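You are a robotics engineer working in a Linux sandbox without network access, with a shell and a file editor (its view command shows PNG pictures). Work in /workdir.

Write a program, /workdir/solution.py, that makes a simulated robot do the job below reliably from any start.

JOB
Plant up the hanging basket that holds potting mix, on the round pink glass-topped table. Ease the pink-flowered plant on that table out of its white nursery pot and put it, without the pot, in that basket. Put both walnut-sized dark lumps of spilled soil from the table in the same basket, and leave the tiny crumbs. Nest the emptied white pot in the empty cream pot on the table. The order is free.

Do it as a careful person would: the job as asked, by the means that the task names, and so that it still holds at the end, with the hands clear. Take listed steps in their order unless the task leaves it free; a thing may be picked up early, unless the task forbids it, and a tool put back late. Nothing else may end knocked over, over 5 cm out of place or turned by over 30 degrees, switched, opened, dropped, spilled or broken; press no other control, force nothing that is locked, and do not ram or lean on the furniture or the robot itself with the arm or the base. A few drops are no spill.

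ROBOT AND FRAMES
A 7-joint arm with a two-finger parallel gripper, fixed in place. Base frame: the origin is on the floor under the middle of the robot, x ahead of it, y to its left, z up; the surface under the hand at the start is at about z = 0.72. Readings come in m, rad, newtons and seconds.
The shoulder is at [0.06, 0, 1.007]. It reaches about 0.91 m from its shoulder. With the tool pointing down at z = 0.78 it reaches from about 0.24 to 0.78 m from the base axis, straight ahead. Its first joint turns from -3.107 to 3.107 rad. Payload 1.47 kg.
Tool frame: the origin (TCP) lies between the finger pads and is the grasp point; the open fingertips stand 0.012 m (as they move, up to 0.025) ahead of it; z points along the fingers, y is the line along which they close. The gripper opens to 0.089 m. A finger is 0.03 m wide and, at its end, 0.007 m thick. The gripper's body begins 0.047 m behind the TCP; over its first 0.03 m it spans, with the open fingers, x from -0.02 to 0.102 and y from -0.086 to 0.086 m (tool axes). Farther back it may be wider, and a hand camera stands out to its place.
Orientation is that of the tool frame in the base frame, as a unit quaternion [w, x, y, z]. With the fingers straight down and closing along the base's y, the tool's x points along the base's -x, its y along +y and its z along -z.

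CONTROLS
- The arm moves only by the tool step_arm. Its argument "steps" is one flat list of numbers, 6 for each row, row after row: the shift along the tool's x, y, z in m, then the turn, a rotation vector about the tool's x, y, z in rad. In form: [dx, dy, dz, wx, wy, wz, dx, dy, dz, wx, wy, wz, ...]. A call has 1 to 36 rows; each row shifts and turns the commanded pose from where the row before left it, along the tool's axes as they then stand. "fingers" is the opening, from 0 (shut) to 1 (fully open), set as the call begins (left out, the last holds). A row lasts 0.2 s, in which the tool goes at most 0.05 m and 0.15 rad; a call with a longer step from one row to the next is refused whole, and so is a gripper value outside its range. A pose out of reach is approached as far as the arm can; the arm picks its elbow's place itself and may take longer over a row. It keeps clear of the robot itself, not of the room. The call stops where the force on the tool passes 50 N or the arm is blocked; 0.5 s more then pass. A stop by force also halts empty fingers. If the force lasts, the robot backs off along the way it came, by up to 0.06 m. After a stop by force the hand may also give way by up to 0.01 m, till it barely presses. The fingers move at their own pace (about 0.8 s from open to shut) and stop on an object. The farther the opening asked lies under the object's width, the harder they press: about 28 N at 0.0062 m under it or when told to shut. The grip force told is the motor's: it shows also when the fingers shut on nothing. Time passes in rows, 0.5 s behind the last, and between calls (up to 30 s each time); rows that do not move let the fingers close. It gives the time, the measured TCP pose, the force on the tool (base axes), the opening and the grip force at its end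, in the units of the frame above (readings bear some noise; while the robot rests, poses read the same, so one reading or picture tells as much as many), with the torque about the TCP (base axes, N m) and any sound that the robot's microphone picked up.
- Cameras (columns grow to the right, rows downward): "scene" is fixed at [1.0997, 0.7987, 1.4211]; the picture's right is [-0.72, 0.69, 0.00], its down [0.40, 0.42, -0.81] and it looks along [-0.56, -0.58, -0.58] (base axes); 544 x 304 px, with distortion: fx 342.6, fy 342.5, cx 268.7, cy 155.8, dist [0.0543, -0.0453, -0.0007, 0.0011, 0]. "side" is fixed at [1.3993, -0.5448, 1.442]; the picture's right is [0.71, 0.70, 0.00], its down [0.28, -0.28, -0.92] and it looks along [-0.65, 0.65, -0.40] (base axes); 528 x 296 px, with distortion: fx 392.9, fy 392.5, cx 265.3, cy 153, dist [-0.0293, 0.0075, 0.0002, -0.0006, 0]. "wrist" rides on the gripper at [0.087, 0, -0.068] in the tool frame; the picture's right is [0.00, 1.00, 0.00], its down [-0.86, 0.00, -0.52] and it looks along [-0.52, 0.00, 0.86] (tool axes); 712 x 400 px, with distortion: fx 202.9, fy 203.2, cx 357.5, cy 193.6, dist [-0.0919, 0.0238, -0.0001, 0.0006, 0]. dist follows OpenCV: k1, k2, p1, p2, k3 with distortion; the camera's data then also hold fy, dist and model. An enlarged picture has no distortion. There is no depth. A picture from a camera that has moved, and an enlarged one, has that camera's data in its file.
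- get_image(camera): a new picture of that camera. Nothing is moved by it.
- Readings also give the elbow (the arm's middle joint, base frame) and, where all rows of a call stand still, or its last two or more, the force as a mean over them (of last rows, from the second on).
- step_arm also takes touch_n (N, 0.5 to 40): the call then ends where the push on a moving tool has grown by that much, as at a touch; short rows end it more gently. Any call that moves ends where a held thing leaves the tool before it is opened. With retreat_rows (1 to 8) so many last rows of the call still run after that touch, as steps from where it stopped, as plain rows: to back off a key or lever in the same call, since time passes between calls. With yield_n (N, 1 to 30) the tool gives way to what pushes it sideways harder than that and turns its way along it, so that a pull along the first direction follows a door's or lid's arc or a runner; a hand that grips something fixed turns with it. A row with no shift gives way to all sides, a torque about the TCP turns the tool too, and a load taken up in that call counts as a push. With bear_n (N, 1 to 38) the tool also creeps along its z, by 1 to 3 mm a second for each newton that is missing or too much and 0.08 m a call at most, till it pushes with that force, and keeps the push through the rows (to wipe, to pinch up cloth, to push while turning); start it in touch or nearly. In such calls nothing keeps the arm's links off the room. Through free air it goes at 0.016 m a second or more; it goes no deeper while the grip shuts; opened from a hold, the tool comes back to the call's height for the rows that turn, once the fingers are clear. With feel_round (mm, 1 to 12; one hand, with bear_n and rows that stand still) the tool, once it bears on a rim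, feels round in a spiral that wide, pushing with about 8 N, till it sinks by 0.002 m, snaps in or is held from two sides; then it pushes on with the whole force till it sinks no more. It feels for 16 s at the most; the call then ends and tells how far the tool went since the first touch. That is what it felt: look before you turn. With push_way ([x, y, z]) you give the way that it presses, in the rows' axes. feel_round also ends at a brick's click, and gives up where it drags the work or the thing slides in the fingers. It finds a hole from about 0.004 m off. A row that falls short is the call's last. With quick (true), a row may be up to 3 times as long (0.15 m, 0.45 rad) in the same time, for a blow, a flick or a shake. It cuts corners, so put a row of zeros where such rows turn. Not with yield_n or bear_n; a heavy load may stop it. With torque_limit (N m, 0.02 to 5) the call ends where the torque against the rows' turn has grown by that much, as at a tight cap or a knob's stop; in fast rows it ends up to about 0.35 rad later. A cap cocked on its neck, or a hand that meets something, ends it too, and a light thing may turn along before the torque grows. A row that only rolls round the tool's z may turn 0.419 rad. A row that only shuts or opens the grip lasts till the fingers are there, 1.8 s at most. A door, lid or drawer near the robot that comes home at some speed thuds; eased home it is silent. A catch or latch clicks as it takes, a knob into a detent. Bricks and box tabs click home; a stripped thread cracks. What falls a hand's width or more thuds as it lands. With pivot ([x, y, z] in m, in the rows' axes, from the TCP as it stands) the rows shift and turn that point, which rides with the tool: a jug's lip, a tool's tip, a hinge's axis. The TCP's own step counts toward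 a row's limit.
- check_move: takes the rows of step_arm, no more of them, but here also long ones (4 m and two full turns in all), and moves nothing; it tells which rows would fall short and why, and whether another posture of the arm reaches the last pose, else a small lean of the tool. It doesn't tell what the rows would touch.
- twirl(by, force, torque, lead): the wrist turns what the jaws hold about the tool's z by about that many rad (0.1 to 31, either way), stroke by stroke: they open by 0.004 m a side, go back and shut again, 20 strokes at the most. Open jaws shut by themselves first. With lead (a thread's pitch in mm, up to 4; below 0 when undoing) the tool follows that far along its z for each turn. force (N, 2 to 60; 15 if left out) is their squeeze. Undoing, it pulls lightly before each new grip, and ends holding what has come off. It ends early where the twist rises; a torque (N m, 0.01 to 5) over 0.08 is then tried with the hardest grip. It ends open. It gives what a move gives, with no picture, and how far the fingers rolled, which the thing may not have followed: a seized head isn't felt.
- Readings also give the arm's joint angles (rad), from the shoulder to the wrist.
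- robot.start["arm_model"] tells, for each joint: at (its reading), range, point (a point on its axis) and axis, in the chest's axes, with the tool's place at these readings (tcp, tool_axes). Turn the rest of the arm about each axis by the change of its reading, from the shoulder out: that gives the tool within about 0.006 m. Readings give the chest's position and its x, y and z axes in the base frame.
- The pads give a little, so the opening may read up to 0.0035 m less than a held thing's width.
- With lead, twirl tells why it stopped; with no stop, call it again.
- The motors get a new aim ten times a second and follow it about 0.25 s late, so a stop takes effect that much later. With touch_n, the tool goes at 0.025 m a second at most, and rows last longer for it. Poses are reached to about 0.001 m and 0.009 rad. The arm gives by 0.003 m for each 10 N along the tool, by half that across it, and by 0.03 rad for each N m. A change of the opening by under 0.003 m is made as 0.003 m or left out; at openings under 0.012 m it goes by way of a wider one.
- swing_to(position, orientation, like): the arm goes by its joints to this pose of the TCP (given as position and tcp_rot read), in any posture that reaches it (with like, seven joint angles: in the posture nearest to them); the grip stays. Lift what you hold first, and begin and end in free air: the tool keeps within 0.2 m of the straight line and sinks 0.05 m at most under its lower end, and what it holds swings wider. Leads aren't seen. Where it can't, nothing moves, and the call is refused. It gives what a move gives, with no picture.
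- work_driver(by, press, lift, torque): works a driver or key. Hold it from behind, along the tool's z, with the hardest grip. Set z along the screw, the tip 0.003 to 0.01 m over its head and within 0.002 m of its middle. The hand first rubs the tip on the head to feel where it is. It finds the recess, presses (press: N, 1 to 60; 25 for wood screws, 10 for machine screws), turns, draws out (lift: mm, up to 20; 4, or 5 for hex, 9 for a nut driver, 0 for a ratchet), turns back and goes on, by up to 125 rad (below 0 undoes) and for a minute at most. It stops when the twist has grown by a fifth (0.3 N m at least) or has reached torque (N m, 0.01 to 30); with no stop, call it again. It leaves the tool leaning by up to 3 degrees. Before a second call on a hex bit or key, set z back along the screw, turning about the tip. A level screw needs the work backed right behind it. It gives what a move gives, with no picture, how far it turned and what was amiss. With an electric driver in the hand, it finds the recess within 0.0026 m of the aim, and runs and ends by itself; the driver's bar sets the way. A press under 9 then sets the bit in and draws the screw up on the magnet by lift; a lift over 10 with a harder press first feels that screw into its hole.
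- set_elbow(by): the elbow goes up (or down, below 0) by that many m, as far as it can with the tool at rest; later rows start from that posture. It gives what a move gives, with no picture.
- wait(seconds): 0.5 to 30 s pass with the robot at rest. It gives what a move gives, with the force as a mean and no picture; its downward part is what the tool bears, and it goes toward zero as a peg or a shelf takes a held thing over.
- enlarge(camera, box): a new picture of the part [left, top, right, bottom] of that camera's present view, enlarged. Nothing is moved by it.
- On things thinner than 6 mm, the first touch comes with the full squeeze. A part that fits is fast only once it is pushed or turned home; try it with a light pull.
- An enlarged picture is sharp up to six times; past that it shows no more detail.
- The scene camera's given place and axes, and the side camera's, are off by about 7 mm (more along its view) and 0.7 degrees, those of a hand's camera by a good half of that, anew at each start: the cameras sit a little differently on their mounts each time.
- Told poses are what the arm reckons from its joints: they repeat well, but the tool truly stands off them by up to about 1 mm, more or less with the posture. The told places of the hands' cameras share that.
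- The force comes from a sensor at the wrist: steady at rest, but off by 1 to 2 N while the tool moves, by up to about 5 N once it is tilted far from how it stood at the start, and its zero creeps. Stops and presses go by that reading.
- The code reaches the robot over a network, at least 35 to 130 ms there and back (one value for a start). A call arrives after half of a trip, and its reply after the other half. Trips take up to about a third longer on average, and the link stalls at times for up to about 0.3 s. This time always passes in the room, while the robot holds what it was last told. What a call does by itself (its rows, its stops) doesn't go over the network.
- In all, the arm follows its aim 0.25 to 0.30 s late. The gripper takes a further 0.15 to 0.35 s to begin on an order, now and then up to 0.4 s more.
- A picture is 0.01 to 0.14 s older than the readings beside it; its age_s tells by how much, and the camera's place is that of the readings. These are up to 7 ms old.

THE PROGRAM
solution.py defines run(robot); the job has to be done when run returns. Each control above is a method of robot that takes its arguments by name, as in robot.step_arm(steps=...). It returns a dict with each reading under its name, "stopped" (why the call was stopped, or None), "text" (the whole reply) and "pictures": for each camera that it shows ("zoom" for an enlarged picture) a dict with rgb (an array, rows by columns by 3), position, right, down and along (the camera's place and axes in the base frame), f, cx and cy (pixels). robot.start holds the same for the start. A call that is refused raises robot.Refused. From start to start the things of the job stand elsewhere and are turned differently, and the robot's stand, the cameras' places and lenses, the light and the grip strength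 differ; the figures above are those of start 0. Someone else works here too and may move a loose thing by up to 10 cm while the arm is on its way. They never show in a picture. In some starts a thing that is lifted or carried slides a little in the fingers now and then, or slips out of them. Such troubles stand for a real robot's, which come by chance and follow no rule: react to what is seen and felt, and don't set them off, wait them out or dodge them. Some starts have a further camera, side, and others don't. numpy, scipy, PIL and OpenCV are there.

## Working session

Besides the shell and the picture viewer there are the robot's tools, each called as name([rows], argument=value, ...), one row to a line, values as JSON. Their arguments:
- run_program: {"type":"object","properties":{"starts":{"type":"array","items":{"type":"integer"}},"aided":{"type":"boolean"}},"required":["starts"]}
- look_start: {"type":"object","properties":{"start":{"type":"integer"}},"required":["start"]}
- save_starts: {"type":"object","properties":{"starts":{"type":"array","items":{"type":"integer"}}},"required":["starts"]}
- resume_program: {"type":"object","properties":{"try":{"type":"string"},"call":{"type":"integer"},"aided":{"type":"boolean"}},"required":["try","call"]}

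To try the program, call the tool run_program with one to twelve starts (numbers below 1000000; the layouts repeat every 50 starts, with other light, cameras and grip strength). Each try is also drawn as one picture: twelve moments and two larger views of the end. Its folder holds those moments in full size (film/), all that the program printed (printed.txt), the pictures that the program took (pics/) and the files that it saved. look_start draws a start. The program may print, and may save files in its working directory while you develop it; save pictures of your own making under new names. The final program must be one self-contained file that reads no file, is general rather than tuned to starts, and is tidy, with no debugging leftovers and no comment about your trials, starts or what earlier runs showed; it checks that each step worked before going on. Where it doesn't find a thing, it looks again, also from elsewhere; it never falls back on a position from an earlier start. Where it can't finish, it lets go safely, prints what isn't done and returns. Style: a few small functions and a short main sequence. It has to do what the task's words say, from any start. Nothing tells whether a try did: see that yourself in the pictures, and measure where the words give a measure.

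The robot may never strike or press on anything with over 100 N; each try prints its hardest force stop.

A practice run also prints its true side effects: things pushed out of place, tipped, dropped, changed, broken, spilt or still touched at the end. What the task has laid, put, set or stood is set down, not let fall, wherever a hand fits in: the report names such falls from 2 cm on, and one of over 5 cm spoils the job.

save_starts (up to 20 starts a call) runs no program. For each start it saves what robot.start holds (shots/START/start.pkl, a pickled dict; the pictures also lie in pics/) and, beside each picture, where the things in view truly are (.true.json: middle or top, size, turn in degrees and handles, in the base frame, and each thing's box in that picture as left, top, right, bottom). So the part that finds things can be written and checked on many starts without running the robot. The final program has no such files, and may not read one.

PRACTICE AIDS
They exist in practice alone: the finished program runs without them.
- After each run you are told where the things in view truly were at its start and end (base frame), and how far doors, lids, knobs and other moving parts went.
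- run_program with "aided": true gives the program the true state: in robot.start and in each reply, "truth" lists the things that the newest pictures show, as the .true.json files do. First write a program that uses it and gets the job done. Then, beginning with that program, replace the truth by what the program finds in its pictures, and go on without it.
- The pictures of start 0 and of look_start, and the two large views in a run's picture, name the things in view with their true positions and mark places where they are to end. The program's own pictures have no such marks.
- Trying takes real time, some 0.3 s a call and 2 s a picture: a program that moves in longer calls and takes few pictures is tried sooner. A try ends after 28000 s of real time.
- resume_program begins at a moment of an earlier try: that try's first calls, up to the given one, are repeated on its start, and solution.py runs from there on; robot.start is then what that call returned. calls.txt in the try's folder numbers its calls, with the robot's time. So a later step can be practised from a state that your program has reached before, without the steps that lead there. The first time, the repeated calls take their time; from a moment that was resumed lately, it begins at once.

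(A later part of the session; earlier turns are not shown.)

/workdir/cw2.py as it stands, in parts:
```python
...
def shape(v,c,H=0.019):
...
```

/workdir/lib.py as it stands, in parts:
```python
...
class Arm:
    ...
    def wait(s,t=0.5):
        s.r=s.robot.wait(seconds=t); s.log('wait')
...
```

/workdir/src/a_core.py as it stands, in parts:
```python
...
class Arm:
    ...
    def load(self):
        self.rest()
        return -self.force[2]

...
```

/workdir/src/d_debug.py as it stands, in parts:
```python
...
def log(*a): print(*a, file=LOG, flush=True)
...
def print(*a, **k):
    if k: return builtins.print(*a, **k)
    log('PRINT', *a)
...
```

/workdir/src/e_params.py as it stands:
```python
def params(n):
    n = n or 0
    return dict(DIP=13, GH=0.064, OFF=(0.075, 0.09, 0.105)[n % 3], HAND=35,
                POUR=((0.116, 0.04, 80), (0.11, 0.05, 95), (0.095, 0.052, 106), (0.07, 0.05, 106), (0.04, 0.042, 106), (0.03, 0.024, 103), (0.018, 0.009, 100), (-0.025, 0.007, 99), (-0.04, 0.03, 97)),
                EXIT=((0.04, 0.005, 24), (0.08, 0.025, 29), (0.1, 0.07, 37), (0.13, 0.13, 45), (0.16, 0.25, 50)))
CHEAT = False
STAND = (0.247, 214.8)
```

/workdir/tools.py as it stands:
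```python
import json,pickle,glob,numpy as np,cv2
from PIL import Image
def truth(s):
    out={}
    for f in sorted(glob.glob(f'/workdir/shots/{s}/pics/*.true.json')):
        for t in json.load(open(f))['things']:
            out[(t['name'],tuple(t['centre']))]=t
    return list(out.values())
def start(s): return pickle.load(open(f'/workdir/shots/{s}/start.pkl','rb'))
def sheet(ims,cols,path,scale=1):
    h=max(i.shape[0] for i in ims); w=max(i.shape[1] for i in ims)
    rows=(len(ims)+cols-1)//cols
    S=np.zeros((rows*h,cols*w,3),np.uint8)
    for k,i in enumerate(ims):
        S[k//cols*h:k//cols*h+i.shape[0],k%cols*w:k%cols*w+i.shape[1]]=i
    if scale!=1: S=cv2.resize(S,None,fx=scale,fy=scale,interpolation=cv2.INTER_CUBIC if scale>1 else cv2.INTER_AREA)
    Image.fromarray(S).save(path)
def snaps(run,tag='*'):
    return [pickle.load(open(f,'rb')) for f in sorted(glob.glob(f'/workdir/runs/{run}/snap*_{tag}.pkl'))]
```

```bash
cd /workdir; cat > f.sh <<'E'
f () { sed -n "/$2/,/$3/p" runs/$1/log.txt | grep -v "^SEE \(pot\|clods\)\|^[0-9]* get_image$" | sed 's/ in row [0-9]*: the force on the tool cha.\?/ TOUCH/; s/ in row \([0-9]*\): the held thing left the t[o]*/ LEFT\1/; s/ j -\?[0-9.]* -\?[0-9.]* -\?[0-9.]*//' | cut -c1-${5:-120} | head -${4:-40}; }
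E
. f.sh; f 091_start15 "SEE cl41" "SEE cl49 42" 64
```

```text
SEE cl41 39x44 a-3
way gap 16 grasp_clod
22 (654 88 1070) F-0,0,-0 w88.8/0 
23 (670 90 1048) F0,-0,-0 w62.0/0 
24 (670 91 806) F0,-0,0 w62.0/0 
25 (670 91 807) F-0,-0,-0 w62.0/0 
27 (670 91 747) F0,-0,0 w62.0/0 
28 (669 91 747) F0,-0,0 w33.6/3 
SEE g32.1:33.6/3
PHASE carry_clod
way gap 18 carry_clod
SEE gap 1 carry_clod
29 (670 91 930) F0,-0,-0 w33.6/5  cl41(669 93 915 t2 y101)
30 (590 494 879) F0,-0,-0 w33.6/5  cl41(591 495 864 t9 y156)
31 (591 494 847) F0,-1,0 w33.6/4 TOUCHcl41(591 495 832 t9 y156)
32 (591 494 847) F0,-0,0 w33.6/5 
33 (591 494 837) F0,-1,1 w33.6/5 TOUCH cl41(592 494 822 t9 y156)
34 (591 494 837) F0,-1,0 w33.6/5 
35 (590 495 837) F0,-1,1 w43.6/0  cl41(606 484 800 t67 y148)
36 (592 494 929) F0,0,-0 w43.6/0  cl41(603 487 799 t52 y141)
37 (507 425 1069) F-0,-0,-0 w43.6/0  cl41(602 487 798 t49 y142)
38 (623 160 1069) F0,-1,-1 w43.6/0 
39 (621 162 1071) F-0,-0,-0 w88.8/0 
40 (621 163 1071) F0,-0,-0 w88.8/0 
42 (484 422 1070) F-0,-0,0 w88.8/0 
43 (484 423 1071) F0,-0,0 w88.8/0 
44 (484 423 1071) F-0,-0,-0 w88.8/0 
PHASE grasp_clod
46 (499 -55 1070) F0,0,-0 w88.8/0 
47 (497 -58 1070) F-0,0,-0 w88.8/0 
48 (497 -58 1070) F-0,-0,-0 w88.8/0 
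SEE cl49 46x51 a-4
way gap 12 grasp_clod
51 (428 17 1070) F0,-0,-0 w88.8/0 
52 (428 17 1042) F0,-0,0 w62.0/0 
53 (454 46 808) F1,-0,0 w62.0/0 
54 (453 46 807) F0,-0,-0 w62.0/0 
56 (464 60 750) F-0,-0,0 w62.0/0 
57 (464 60 750) F0,-0,0 w36.8/10 
SEE g34.4:36.8/10
PHASE carry_clod
PRINT gather_clod: there is no room for the hand
PHASE stand_clear
58 (464 60 750) F0,-0,0 w36.4/9 TOUCH
59 (464 60 750) F0,-0,0 w50.8/0 
60 (439 30 885) F0,-0,-0 w50.8/0 
61 (438 30 1070) F0,-0,-0 w50.8/0 
62 (622 162 1070) F-0,-0,0 w50.8/0 
63 (623 161 1070) F0,-0,-0 w88.8/0 
64 (623 161 1070) F-0,-0,-0 w88.8/0 
66 (484 423 1070) F0,-0,0 w88.8/0 
67 (484 423 1070) F-0,-0,-0 w88.8/0 
68 (484 423 1070) F0,-0,-0 w88.8/0 
PHASE grasp_clod
70 (497 -55 1070) F0,0,-0 w88.8/0 
71 (496 -56 1070) F0,-0,0 w88.8/0 
72 (496 -56 1070) F0,-0,0 w88.8/0 
SEE cl49 44x51 a-10
way gap 13 grasp_clod
75 (400 8 1070) F0,-0,-0 w88.8/0 
76 (401 8 1033) F0,-0,0 w62.0/0 
77 (443 44 804) F0,-0,0 w62.0/0 
78 (443 44 804) F0,-0,0 w62.0/0 
80 (464 60 751) F0,-0,-0 w62.0/0 
```

```bash
cd /workdir; cat > ta.py <<'E'
from vt import *
ims=[]
for f in sorted(glob.glob('runs/091_start22/zoom*.pkl'))[:5]+sorted(glob.glob('runs/091_start15/zoom*.pkl'))[:4]+sorted(glob.glob('runs/091_start16/zoom*.pkl'))[:2]+sorted(glob.glob('runs/091_start14/zoom*.pkl'))[:1]:
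    z=pickle.load(open(f,'rb')); t=z['truth']; print(f[5:],{k:t[k] for k in t if k not in ('name','box','centre')})
    im=z['zoom']['rgb']; h=im.shape[0]; ims.append(cv2.resize(np.clip((im/255.)**0.6*255,0,255).astype(np.uint8)[h//5:-h//5,h//5:-h//5],(300,300)))
sheet(ims,4,'v/a.png')
E
python3 ta.py | cut -c1-200
```

```text
091_start22/zoom021.pkl {'size': [0.041, 0.039, 0.025], 'yaw': 25.0, 'tilt': 0, 'foot_top_z': [0.72, 0.745]}
091_start22/zoom045.pkl {'size': [0.041, 0.039, 0.025], 'yaw': 26.0, 'tilt': 0, 'foot_top_z': [0.72, 0.745]}
091_start22/zoom069.pkl {'size': [0.041, 0.039, 0.025], 'yaw': 26.0, 'tilt': 0, 'foot_top_z': [0.72, 0.745]}
091_start22/zoom093.pkl {'size': [0.041, 0.039, 0.025], 'yaw': 27.0, 'tilt': 0, 'foot_top_z': [0.72, 0.745]}
091_start22/zoom117.pkl {'size': [0.041, 0.039, 0.025], 'yaw': 28.0, 'tilt': 0, 'foot_top_z': [0.72, 0.745]}
091_start15/zoom021.pkl {'size': [0.041, 0.039, 0.025], 'yaw': 101.0, 'tilt': 0, 'foot_top_z': [0.72, 0.745]}
091_start15/zoom050.pkl {'size': [0.049, 0.04, 0.032], 'yaw': -144.0, 'tilt': 0, 'foot_top_z': [0.72, 0.752]}
091_start15/zoom074.pkl {'size': [0.049, 0.04, 0.032], 'yaw': -145.0, 'tilt': 0, 'foot_top_z': [0.72, 0.752]}
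091_start15/zoom098.pkl {'size': [0.049, 0.04, 0.032], 'yaw': -104.0, 'tilt': 0, 'foot_top_z': [0.72, 0.752]}
091_start16/zoom021.pkl {'size': [0.041, 0.039, 0.025], 'yaw': -127.0, 'tilt': 0, 'foot_top_z': [0.72, 0.745]}
091_start16/zoom050.pkl {'size': [0.049, 0.04, 0.032], 'yaw': 39.0, 'tilt': 0, 'foot_top_z': [0.72, 0.752]}
091_start14/zoom021.pkl {'size': [0.041, 0.039, 0.025], 'yaw': 89.0, 'tilt': 0, 'foot_top_z': [0.72, 0.745]}
```

View /workdir/v/a.png

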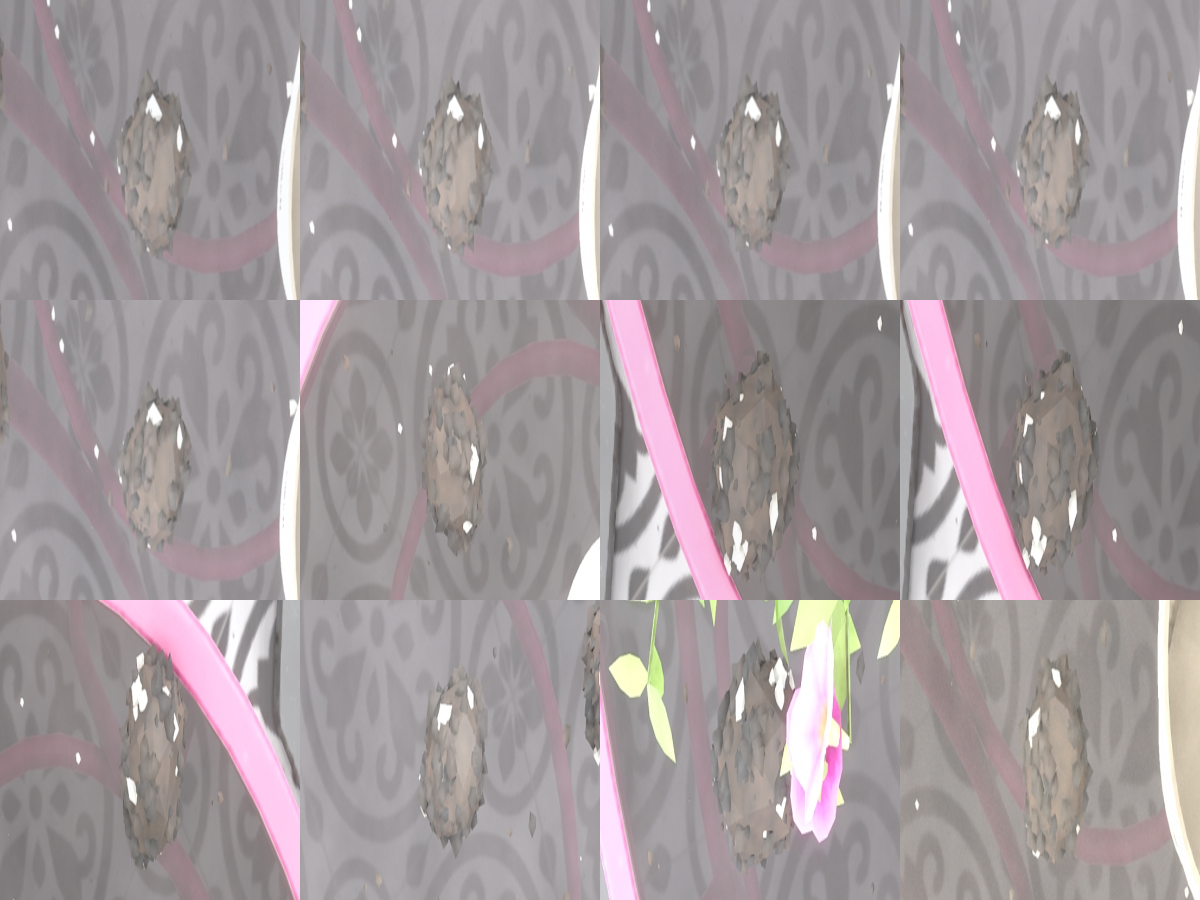

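```bash
cd /workdir; cat > src/p8.py <<'E'
def probe(robot):
    r0 = robot.robot
    log('SEQ', list(r0.check_move(steps=[0.0] * 6)))
    for k, asked in enumerate((39, 38, 37, 36, 35, 34, 32)):
        r0.step_arm(steps=[0.0] * 6, fingers=1.0)
        t0 = r0.wait(seconds=0.5)['time_s']
        r = r0.step_arm(steps=[0.002 * (-1) ** k, 0, 0, 0, 0, 0], fingers=asked / 89.0); out = []
        for i in range(11):
            out.append('%.2f %s%.1f/%.0f' % (r['time_s'] - t0, 'L' if r['stopped'] else '', r['grip_width'] * 1000, r['finger_force']))
            r = r0.get_image(camera='wrist') if i < 8 else r0.wait(seconds=0.5)
        log('SEQ', asked, ' | '.join(out))
E
./b.sh a_core.py b_view.py c_task.py e_params.py d_debug.py p8.py
```

```text
(no output)
```

resume_program(try="091_start15", call=27)

```text
start 15: the program ran to its end; ended at 38 s after 5 calls; force stops 0; side effects: none; picture: runs/092_start15/film.png
truly, at the start (base frame, m): pink calibrachoa plant middle [0.413, 0.229, 0.776], turned -45.0 degrees; planted hanging basket middle [0.679, 0.45, 0.798], turned -35.0 degrees; soil clod middle [0.463, 0.059, 0.736], turned -144.0 degrees; soil clod middle [0.668, 0.093, 0.732], turned 101.0 degrees; pink calibrachoa nursery pot middle [0.413, 0.229, 0.781], turned -165.0 degrees; spare nursery pot middle [0.561, 0.154, 0.781], turned 48.0 degrees; pink calibrachoa shoots middle [0.419, 0.167, 0.896], turned to 0.1 degrees (shut 0.0, open -50.0); pink calibrachoa shoots middle [0.473, 0.225, 0.904], turned to 0.1 degrees (shut 0.0, open -50.0); pink calibrachoa shoots middle [0.343, 0.237, 0.874], turned to 0.2 degrees (shut 0.0, open -50.0); pink calibrachoa shoots middle [0.411, 0.292, 0.901], turned to 0.2 degrees (shut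 0.0, open -50.0)
truly, at the end (base frame, m): pink calibrachoa plant middle [0.413, 0.229, 0.776], turned -45.0 degrees; planted hanging basket middle [0.679, 0.45, 0.798], turned -35.0 degrees; soil clod middle [0.463, 0.059, 0.736], turned -144.0 degrees; soil clod middle [0.669, 0.093, 0.732], turned 101.0 degrees; pink calibrachoa nursery pot middle [0.413, 0.229, 0.781], turned -165.0 degrees; spare nursery pot middle [0.561, 0.154, 0.781], turned 48.0 degrees; pink calibrachoa shoots middle [0.473, 0.225, 0.904], turned to 0.1 degrees (shut 0.0, open -50.0); pink calibrachoa shoots middle [0.419, 0.167, 0.896], turned to 0.1 degrees (shut 0.0, open -50.0); pink calibrachoa shoots middle [0.411, 0.292, 0.901], turned to 0.2 degrees (shut 0.0, open -50.0); pink calibrachoa shoots middle [0.343, 0.237, 0.874], turned to 0.2 degrees (shut 0.0, open -50.0); basket hanger cord middle [0.498, 0.462, 0.723]
truly, parts that move: pink calibrachoa shoots turns from 0 (shut) to -50 (open) degrees: 0.1 at the start, 0.1 to 0.1 on the way, 0.1 at the end; pink calibrachoa shoots turns from 0 (shut) to -50 (open) degrees: 0.1 at the start, 0.1 to 0.1 on the way, 0.1 at the end; pink calibrachoa shoots turns from 0 (shut) to -50 (open) degrees: 0.2 at the start, 0.2 to 0.2 on the way, 0.2 at the end; pink calibrachoa shoots turns from 0 (shut) to -50 (open) degrees: 0.2 at the start, 0.2 to 0.2 on the way, 0.2 at the end
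EXC KeyError('time_s')
```

```bash
cd /workdir; cat $(ls -d runs/092*)/log.txt | cut -c1-260
```

```text
START None []
SEQ ['stopped', 'text', 'every row is in reach', 'pictures']
EXC Traceback (most recent call last):
  File "solution.py", line 1116, in run
    try: globals().get('probe', main)(SPY)
         ~~~~~~~~~~~~~~~~~~~~~~~~~~~~^^^^^
  File "solution.py", line 1133, in probe
    out.append('%.2f %s%.1f/%.0f' % (r['time_s'] - t0, 'L' if r['stopped'] else '', r['grip_width'] * 1000, r['finger_force']))
                                     ~^^^^^^^^^^
KeyError: 'time_s'
```

```bash
cd /workdir; cat > src/p8.py <<'E'
def probe(robot):
    r0 = robot.robot; sign = 1
    for asked in (39, 38, 37, 36, 35, 34, 32):
        out = []
        for rows in (1, 2, 3, 4):
            r0.step_arm(steps=[0.0] * 6, fingers=1.0); sign = -sign
            t0 = r0.wait(seconds=0.5)['time_s']
            r = r0.step_arm(steps=[0.0015 * sign / rows, 0, 0, 0, 0, 0.01 * sign / rows] * rows, fingers=asked / 89.0); s = '%.1fs' % (r['time_s'] - t0)
            for i in range(3):
                s += ' %s%.1f/%.0f' % ('L' if r['stopped'] else '', r['grip_width'] * 1000, r['finger_force'])
                r = r0.wait(seconds=0.5)
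            out.append(s)
        log('SEQ', asked, ' | '.join(out))
E
./b.sh a_core.py b_view.py c_task.py e_params.py d_debug.py p8.py
```

```text
(no output)
```

resume_program(try="091_start15", call=27)

```text
start 15: the program ran to its end; ended at 243 s after 168 calls; force stops 0; side effects: soil clod broken; picture: runs/093_start15/film.png
truly, at the start (base frame, m): pink calibrachoa plant middle [0.413, 0.229, 0.776], turned -45.0 degrees; planted hanging basket middle [0.679, 0.45, 0.798], turned -35.0 degrees; soil clod middle [0.463, 0.059, 0.736], turned -144.0 degrees; soil clod middle [0.668, 0.093, 0.732], turned 101.0 degrees; pink calibrachoa nursery pot middle [0.413, 0.229, 0.781], turned -165.0 degrees; spare nursery pot middle [0.561, 0.154, 0.781], turned 48.0 degrees; pink calibrachoa shoots middle [0.419, 0.167, 0.896], turned to 0.1 degrees (shut 0.0, open -50.0); pink calibrachoa shoots middle [0.473, 0.225, 0.904], turned to 0.1 degrees (shut 0.0, open -50.0); pink calibrachoa shoots middle [0.343, 0.237, 0.874], turned to 0.2 degrees (shut 0.0, open -50.0); pink calibrachoa shoots middle [0.411, 0.292, 0.901], turned to 0.2 degrees (shut 0.0, open -50.0)
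truly, at the end (base frame, m): pink calibrachoa plant middle [0.413, 0.229, 0.776], turned -45.0 degrees; planted hanging basket middle [0.679, 0.45, 0.798], turned -35.0 degrees; soil clod middle [0.463, 0.059, 0.736], turned -144.0 degrees; soil clod middle [0.669, 0.093, 0.732], turned 102.0 degrees; pink calibrachoa nursery pot middle [0.413, 0.229, 0.781], turned -165.0 degrees; spare nursery pot middle [0.561, 0.154, 0.781], turned 48.0 degrees; pink calibrachoa shoots middle [0.473, 0.225, 0.904], turned to 0.1 degrees (shut 0.0, open -50.0); pink calibrachoa shoots middle [0.419, 0.167, 0.896], turned to 0.1 degrees (shut 0.0, open -50.0); pink calibrachoa shoots middle [0.411, 0.292, 0.901], turned to 0.2 degrees (shut 0.0, open -50.0); pink calibrachoa shoots middle [0.343, 0.237, 0.874], turned to 0.2 degrees (shut 0.0, open -50.0); basket hanger cord middle [0.498, 0.462, 0.723]
truly, parts that move: pink calibrachoa shoots turns from 0 (shut) to -50 (open) degrees: 0.1 at the start, 0.1 to 0.1 on the way, 0.1 at the end; pink calibrachoa shoots turns from 0 (shut) to -50 (open) degrees: 0.1 at the start, 0.1 to 0.1 on the way, 0.1 at the end; pink calibrachoa shoots turns from 0 (shut) to -50 (open) degrees: 0.2 at the start, 0.2 to 0.2 on the way, 0.2 at the end; pink calibrachoa shoots turns from 0 (shut) to -50 (open) degrees: 0.2 at the start, 0.2 to 0.2 on the way, 0.2 at the end
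```

```bash
cd /workdir; cat $(ls -d runs/093*)/log.txt | cut -c1-260
```

```text
START None []
SEQ 39 1.6s 38.8/0 38.8/0 38.8/0 | 1.5s 39.2/0 39.2/0 39.2/0 | 1.8s 38.4/0 38.4/0 38.4/0 | 1.4s 39.2/0 39.2/0 39.2/0
SEQ 38 1.3s 38.0/0 38.0/1 38.0/0 | 1.6s 38.4/0 38.4/0 38.4/0 | 1.7s 38.0/0 38.0/1 38.0/1 | 1.4s 38.0/0 38.0/0 38.0/1
SEQ 37 1.3s 37.6/2 37.6/2 37.6/1 | 1.5s 38.0/2 38.0/2 38.0/1 | 1.7s 37.2/4 37.2/4 37.2/4 | 1.4s 37.6/2 37.6/2 37.6/2
SEQ 36 1.5s 37.2/4 37.2/3 37.2/3 | 1.5s 37.2/4 37.2/4 37.2/4 | 1.8s 37.2/4 37.2/4 37.2/5 | 1.9s 37.2/3 37.2/2 37.2/4
SEQ 35 1.4s 43.6/2 37.2/5 37.2/4 | 1.5s 36.0/9 36.4/3 36.4/3 | 1.7s 32.4/18 34.8/0 34.8/0 | 1.9s 34.8/0 34.8/0 34.8/0
SEQ 34 1.3s 34.0/0 34.0/0 34.0/0 | 1.5s 33.6/0 33.6/0 33.6/0 | 1.8s 33.6/0 33.6/0 33.6/0 | 1.3s 34.4/0 34.4/0 34.4/0
SEQ 32 1.4s 32.8/2 32.8/2 32.8/2 | 1.0s 33.6/2 34.8/0 32.4/0 | 1.2s 32.4/0 32.4/0 32.4/0 | 1.4s 32.0/0 32.0/0 32.0/0
```

```bash
cd /workdir; cat > src/p8.py <<'E'
def probe(robot):
    r0 = robot.robot; rng = np.random.default_rng(1); W = 38.0
    def S(r): return '%s%.1f/%.0f' % ('L' if r['stopped'] else '', r['grip_width'] * 1000, r['finger_force'])
    def close(asked, gap):
        t0 = r0.step_arm(steps=[0.0] * 6, fingers=min(1, (asked + gap) / 89.0))['time_s']
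        a = r0.step_arm(steps=[0.0] * 6, fingers=asked / 89.0); b = r0.wait(seconds=0.5); c = r0.wait(seconds=1.0)
        return a, b, c, a['time_s'] - t0
    for k in range(110):
        under = rng.choice([0.6, 1.0, 1.4, 1.8]) if k < 70 else rng.choice([1.8, 2.3, 2.8, 3.4]); gap = rng.choice([5, 16]); asked = W - under
        a, b, c, t = close(asked, gap)
        new = c['grip_width'] * 1000 + c['finger_force'] / 6; F = c['finger_force']; odd = abs(a['grip_width'] - c['grip_width']) > 0.0009 or abs(b['grip_width'] - c['grip_width']) > 0.0009 or a['finger_force'] > F + 2.5
        log('SEQ', 'W%.1f u%.1f g%d t%.1f' % (W, under, gap, t), S(a), S(b), S(c), 'ODD' * bool(odd), 'DENT' * bool(new < W - 0.9))
        if F > 1.3: W = new if new < W - 0.9 else 0.75 * W + 0.25 * new
        elif under > 0.9:
            while F < 1.5 and asked > 18:
                asked -= 0.7; a, b, c, t = close(asked, 16); F = c['finger_force']
            W = c['grip_width'] * 1000 + F / 6; log('SEQ refound %.1f' % W, S(a), S(c))
        if W < 22: break
E
./b.sh a_core.py b_view.py c_task.py e_params.py d_debug.py p8.py
```

```text
(no output)
```

resume_program(try="091_start15", call=27)

```text
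start 15: the program ran to its end; ended at 219 s after 140 calls; force stops 0; side effects: soil clod broken; soil clod is still touched; picture: runs/094_start15/film.png
truly, at the start (base frame, m): pink calibrachoa plant middle [0.413, 0.229, 0.776], turned -45.0 degrees; planted hanging basket middle [0.679, 0.45, 0.798], turned -35.0 degrees; soil clod middle [0.463, 0.059, 0.736], turned -144.0 degrees; soil clod middle [0.668, 0.093, 0.732], turned 101.0 degrees; pink calibrachoa nursery pot middle [0.413, 0.229, 0.781], turned -165.0 degrees; spare nursery pot middle [0.561, 0.154, 0.781], turned 48.0 degrees; pink calibrachoa shoots middle [0.419, 0.167, 0.896], turned to 0.1 degrees (shut 0.0, open -50.0); pink calibrachoa shoots middle [0.473, 0.225, 0.904], turned to 0.1 degrees (shut 0.0, open -50.0); pink calibrachoa shoots middle [0.343, 0.237, 0.874], turned to 0.2 degrees (shut 0.0, open -50.0); pink calibrachoa shoots middle [0.411, 0.292, 0.901], turned to 0.2 degrees (shut 0.0, open -50.0)
truly, at the end (base frame, m): pink calibrachoa plant middle [0.413, 0.229, 0.776], turned -45.0 degrees; planted hanging basket middle [0.679, 0.45, 0.798], turned -35.0 degrees; soil clod middle [0.463, 0.059, 0.736], turned -144.0 degrees; soil clod middle [0.669, 0.093, 0.732], turned 102.0 degrees; pink calibrachoa nursery pot middle [0.413, 0.229, 0.781], turned -165.0 degrees; spare nursery pot middle [0.561, 0.154, 0.781], turned 48.0 degrees; pink calibrachoa shoots middle [0.473, 0.225, 0.904], turned to 0.1 degrees (shut 0.0, open -50.0); pink calibrachoa shoots middle [0.419, 0.167, 0.896], turned to 0.1 degrees (shut 0.0, open -50.0); pink calibrachoa shoots middle [0.411, 0.292, 0.901], turned to 0.2 degrees (shut 0.0, open -50.0);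 pink calibrachoa shoots middle [0.343, 0.237, 0.874], turned to 0.2 degrees (shut 0.0, open -50.0); basket hanger cord middle [0.498, 0.462, 0.723]
truly, parts that move: pink calibrachoa shoots turns from 0 (shut) to -50 (open) degrees: 0.1 at the start, 0.1 to 0.1 on the way, 0.1 at the end; pink calibrachoa shoots turns from 0 (shut) to -50 (open) degrees: 0.1 at the start, 0.1 to 0.1 on the way, 0.1 at the end; pink calibrachoa shoots turns from 0 (shut) to -50 (open) degrees: 0.2 at the start, 0.2 to 0.2 on the way, 0.2 at the end; pink calibrachoa shoots turns from 0 (shut) to -50 (open) degrees: 0.2 at the start, 0.2 to 0.2 on the way, 0.2 at the end
```

```bash
cd /workdir; L=$(ls -d runs/094*)/log.txt; grep -c SEQ $L; grep -n "ODD\|DENT\|refound\|EXC" $L | cut -c1-90 | sed 's/SEQ //' | head -40; awk '/SEQ W/{k=$3" "$4; n[k]++; if(/ODD|DENT/)o[k]++; split($8,a,"/"); f[k]+=a[2]; t[k]+=substr($5,2)} END{for(k in n)printf "%s n%d odd%d F%.1f t%.2f\n",k,n[k],o[k],f[k]/n[k],t[k]/n[k]}' $L | sort | paste -sd'|'
```

```text
18
3:refound 33.1 32.8/2 32.8/2
4:W33.1 u1.8 g16 t1.2 32.4/7 31.6/0 31.6/0 ODD DENT
5:refound 29.5 29.2/2 29.2/2
7:W29.5 u1.8 g16 t2.0 L28.0/0 28.0/0 28.0/0  DENT
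8:refound 26.7 26.4/2 26.4/2
11:W26.6 u1.0 g16 t1.2 25.2/22 25.6/0 25.6/0 ODD DENT
12:refound 25.1 24.8/1 24.8/2
16:W25.1 u1.8 g16 t2.2 L28.0/2 23.2/1 23.2/1 ODD DENT
17:refound 23.5 23.2/2 23.2/2
18:W23.5 u1.8 g16 t2.1 L24.4/2 21.6/1 21.6/1 ODD DENT
19:refound 18.9 18.0/15 18.4/3
u0.6 g5 n3 odd0 F1.0 t1.20|u1.0 g16 n2 odd1 F0.5 t1.20|u1.0 g5 n1 odd0 F2.0 t1.20|u1.4 g16 n1 odd0 F2.0 t1.20|u1.8 g16 n4 odd4 F0.5 t1.88|u1.8 g5 n1 odd0 F3.0 t1.20
```

```bash
cd /workdir; ls; ls src; wc -l src/*.py; cat b.sh sum.sh f.sh
```

```text
b.sh
ball.py
com.py
cs.py
cw.py
cw2.py
e1.py
e10.py
e11.py
e12.py
e13.py
e14.py
e15.py
e16.py
e17.py
e18.py
e19.py
e2.py
e20.py
e21.py
e22.py
e23.py
e24.py
e25.py
e26.py
e27.py
e28.py
e29.py
e3.py
e30.py
e31.py
e32.py
e33.py
e34.py
e35.py
e36.py
e37.py
e38.py
e39.py
e4.py
e40.py
e41.py
e42.py
e5.py
e6.py
e7.py
e8.py
e9.py
f.sh
hmap.py
kin1.py
kin2.py
kin3.py
lay.py
lib.py
mk.sh
ortho.py
pics
pics.py
place.py
pour.py
runs
shots
show.sh
solution.py
src
src_ctx7
src_ctx8
src_ctx9
st0.py
st1.py
st2.py
st3.py
st4.py
st5.py
st6.py
st7.py
start0
sum.sh
ta.py
tools.py
trial.py
trial2.py
v
vt.py
a_core.py
b_truth.py
b_view.py
c_task.py
d_debug.py
e_params.py
p0.py
p1.py
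p2.py
p3.py
p4.py
p5.py
p6.py
p7.py
p8.py
  273 src/a_core.py
   47 src/b_truth.py
  230 src/b_view.py
  497 src/c_task.py
  117 src/d_debug.py
    7 src/e_params.py
    1 src/p0.py
   11 src/p1.py
   24 src/p2.py
   25 src/p3.py
   18 src/p4.py
   26 src/p5.py
   43 src/p6.py
   10 src/p7.py
   18 src/p8.py
 1347 total
#!/bin/bash
cd /workdir/src; cat "$@" > ../solution.py; python3 -m pyflakes ../solution.py 2>/dev/null | head; python3 -c "import ast;ast.parse(open('/workdir/solution.py').read())"
#!/bin/bash
# sum.sh RUNPREFIX : one block per start
for d in $(ls -dv /workdir/runs/$1*); do echo -n "${d##*_start}: "; grep -h "^\(${2:-SEE\|PRINT\|EXC\|END}\)" $d/log.txt | grep -v "^SEE \(pot ok\|table ok\|clods\)" | sed 's/^SEE //; s/ ok / /; s/^pot //; s/^PRINT [a-z_]*: /!/' | cut -c1-110 | paste -sd'|' ; done
f () { sed -n "/$2/,/$3/p" runs/$1/log.txt | grep -v "^SEE \(pot\|clods\)\|^[0-9]* get_image$" | sed 's/ in row [0-9]*: the force on the tool cha.\?/ TOUCH/; s/ in row \([0-9]*\): the held thing left the t[o]*/ LEFT\1/; s/ j -\?[0-9.]* -\?[0-9.]* -\?[0-9.]*//' | cut -c1-${5:-120} | head -${4:-40}; }
```

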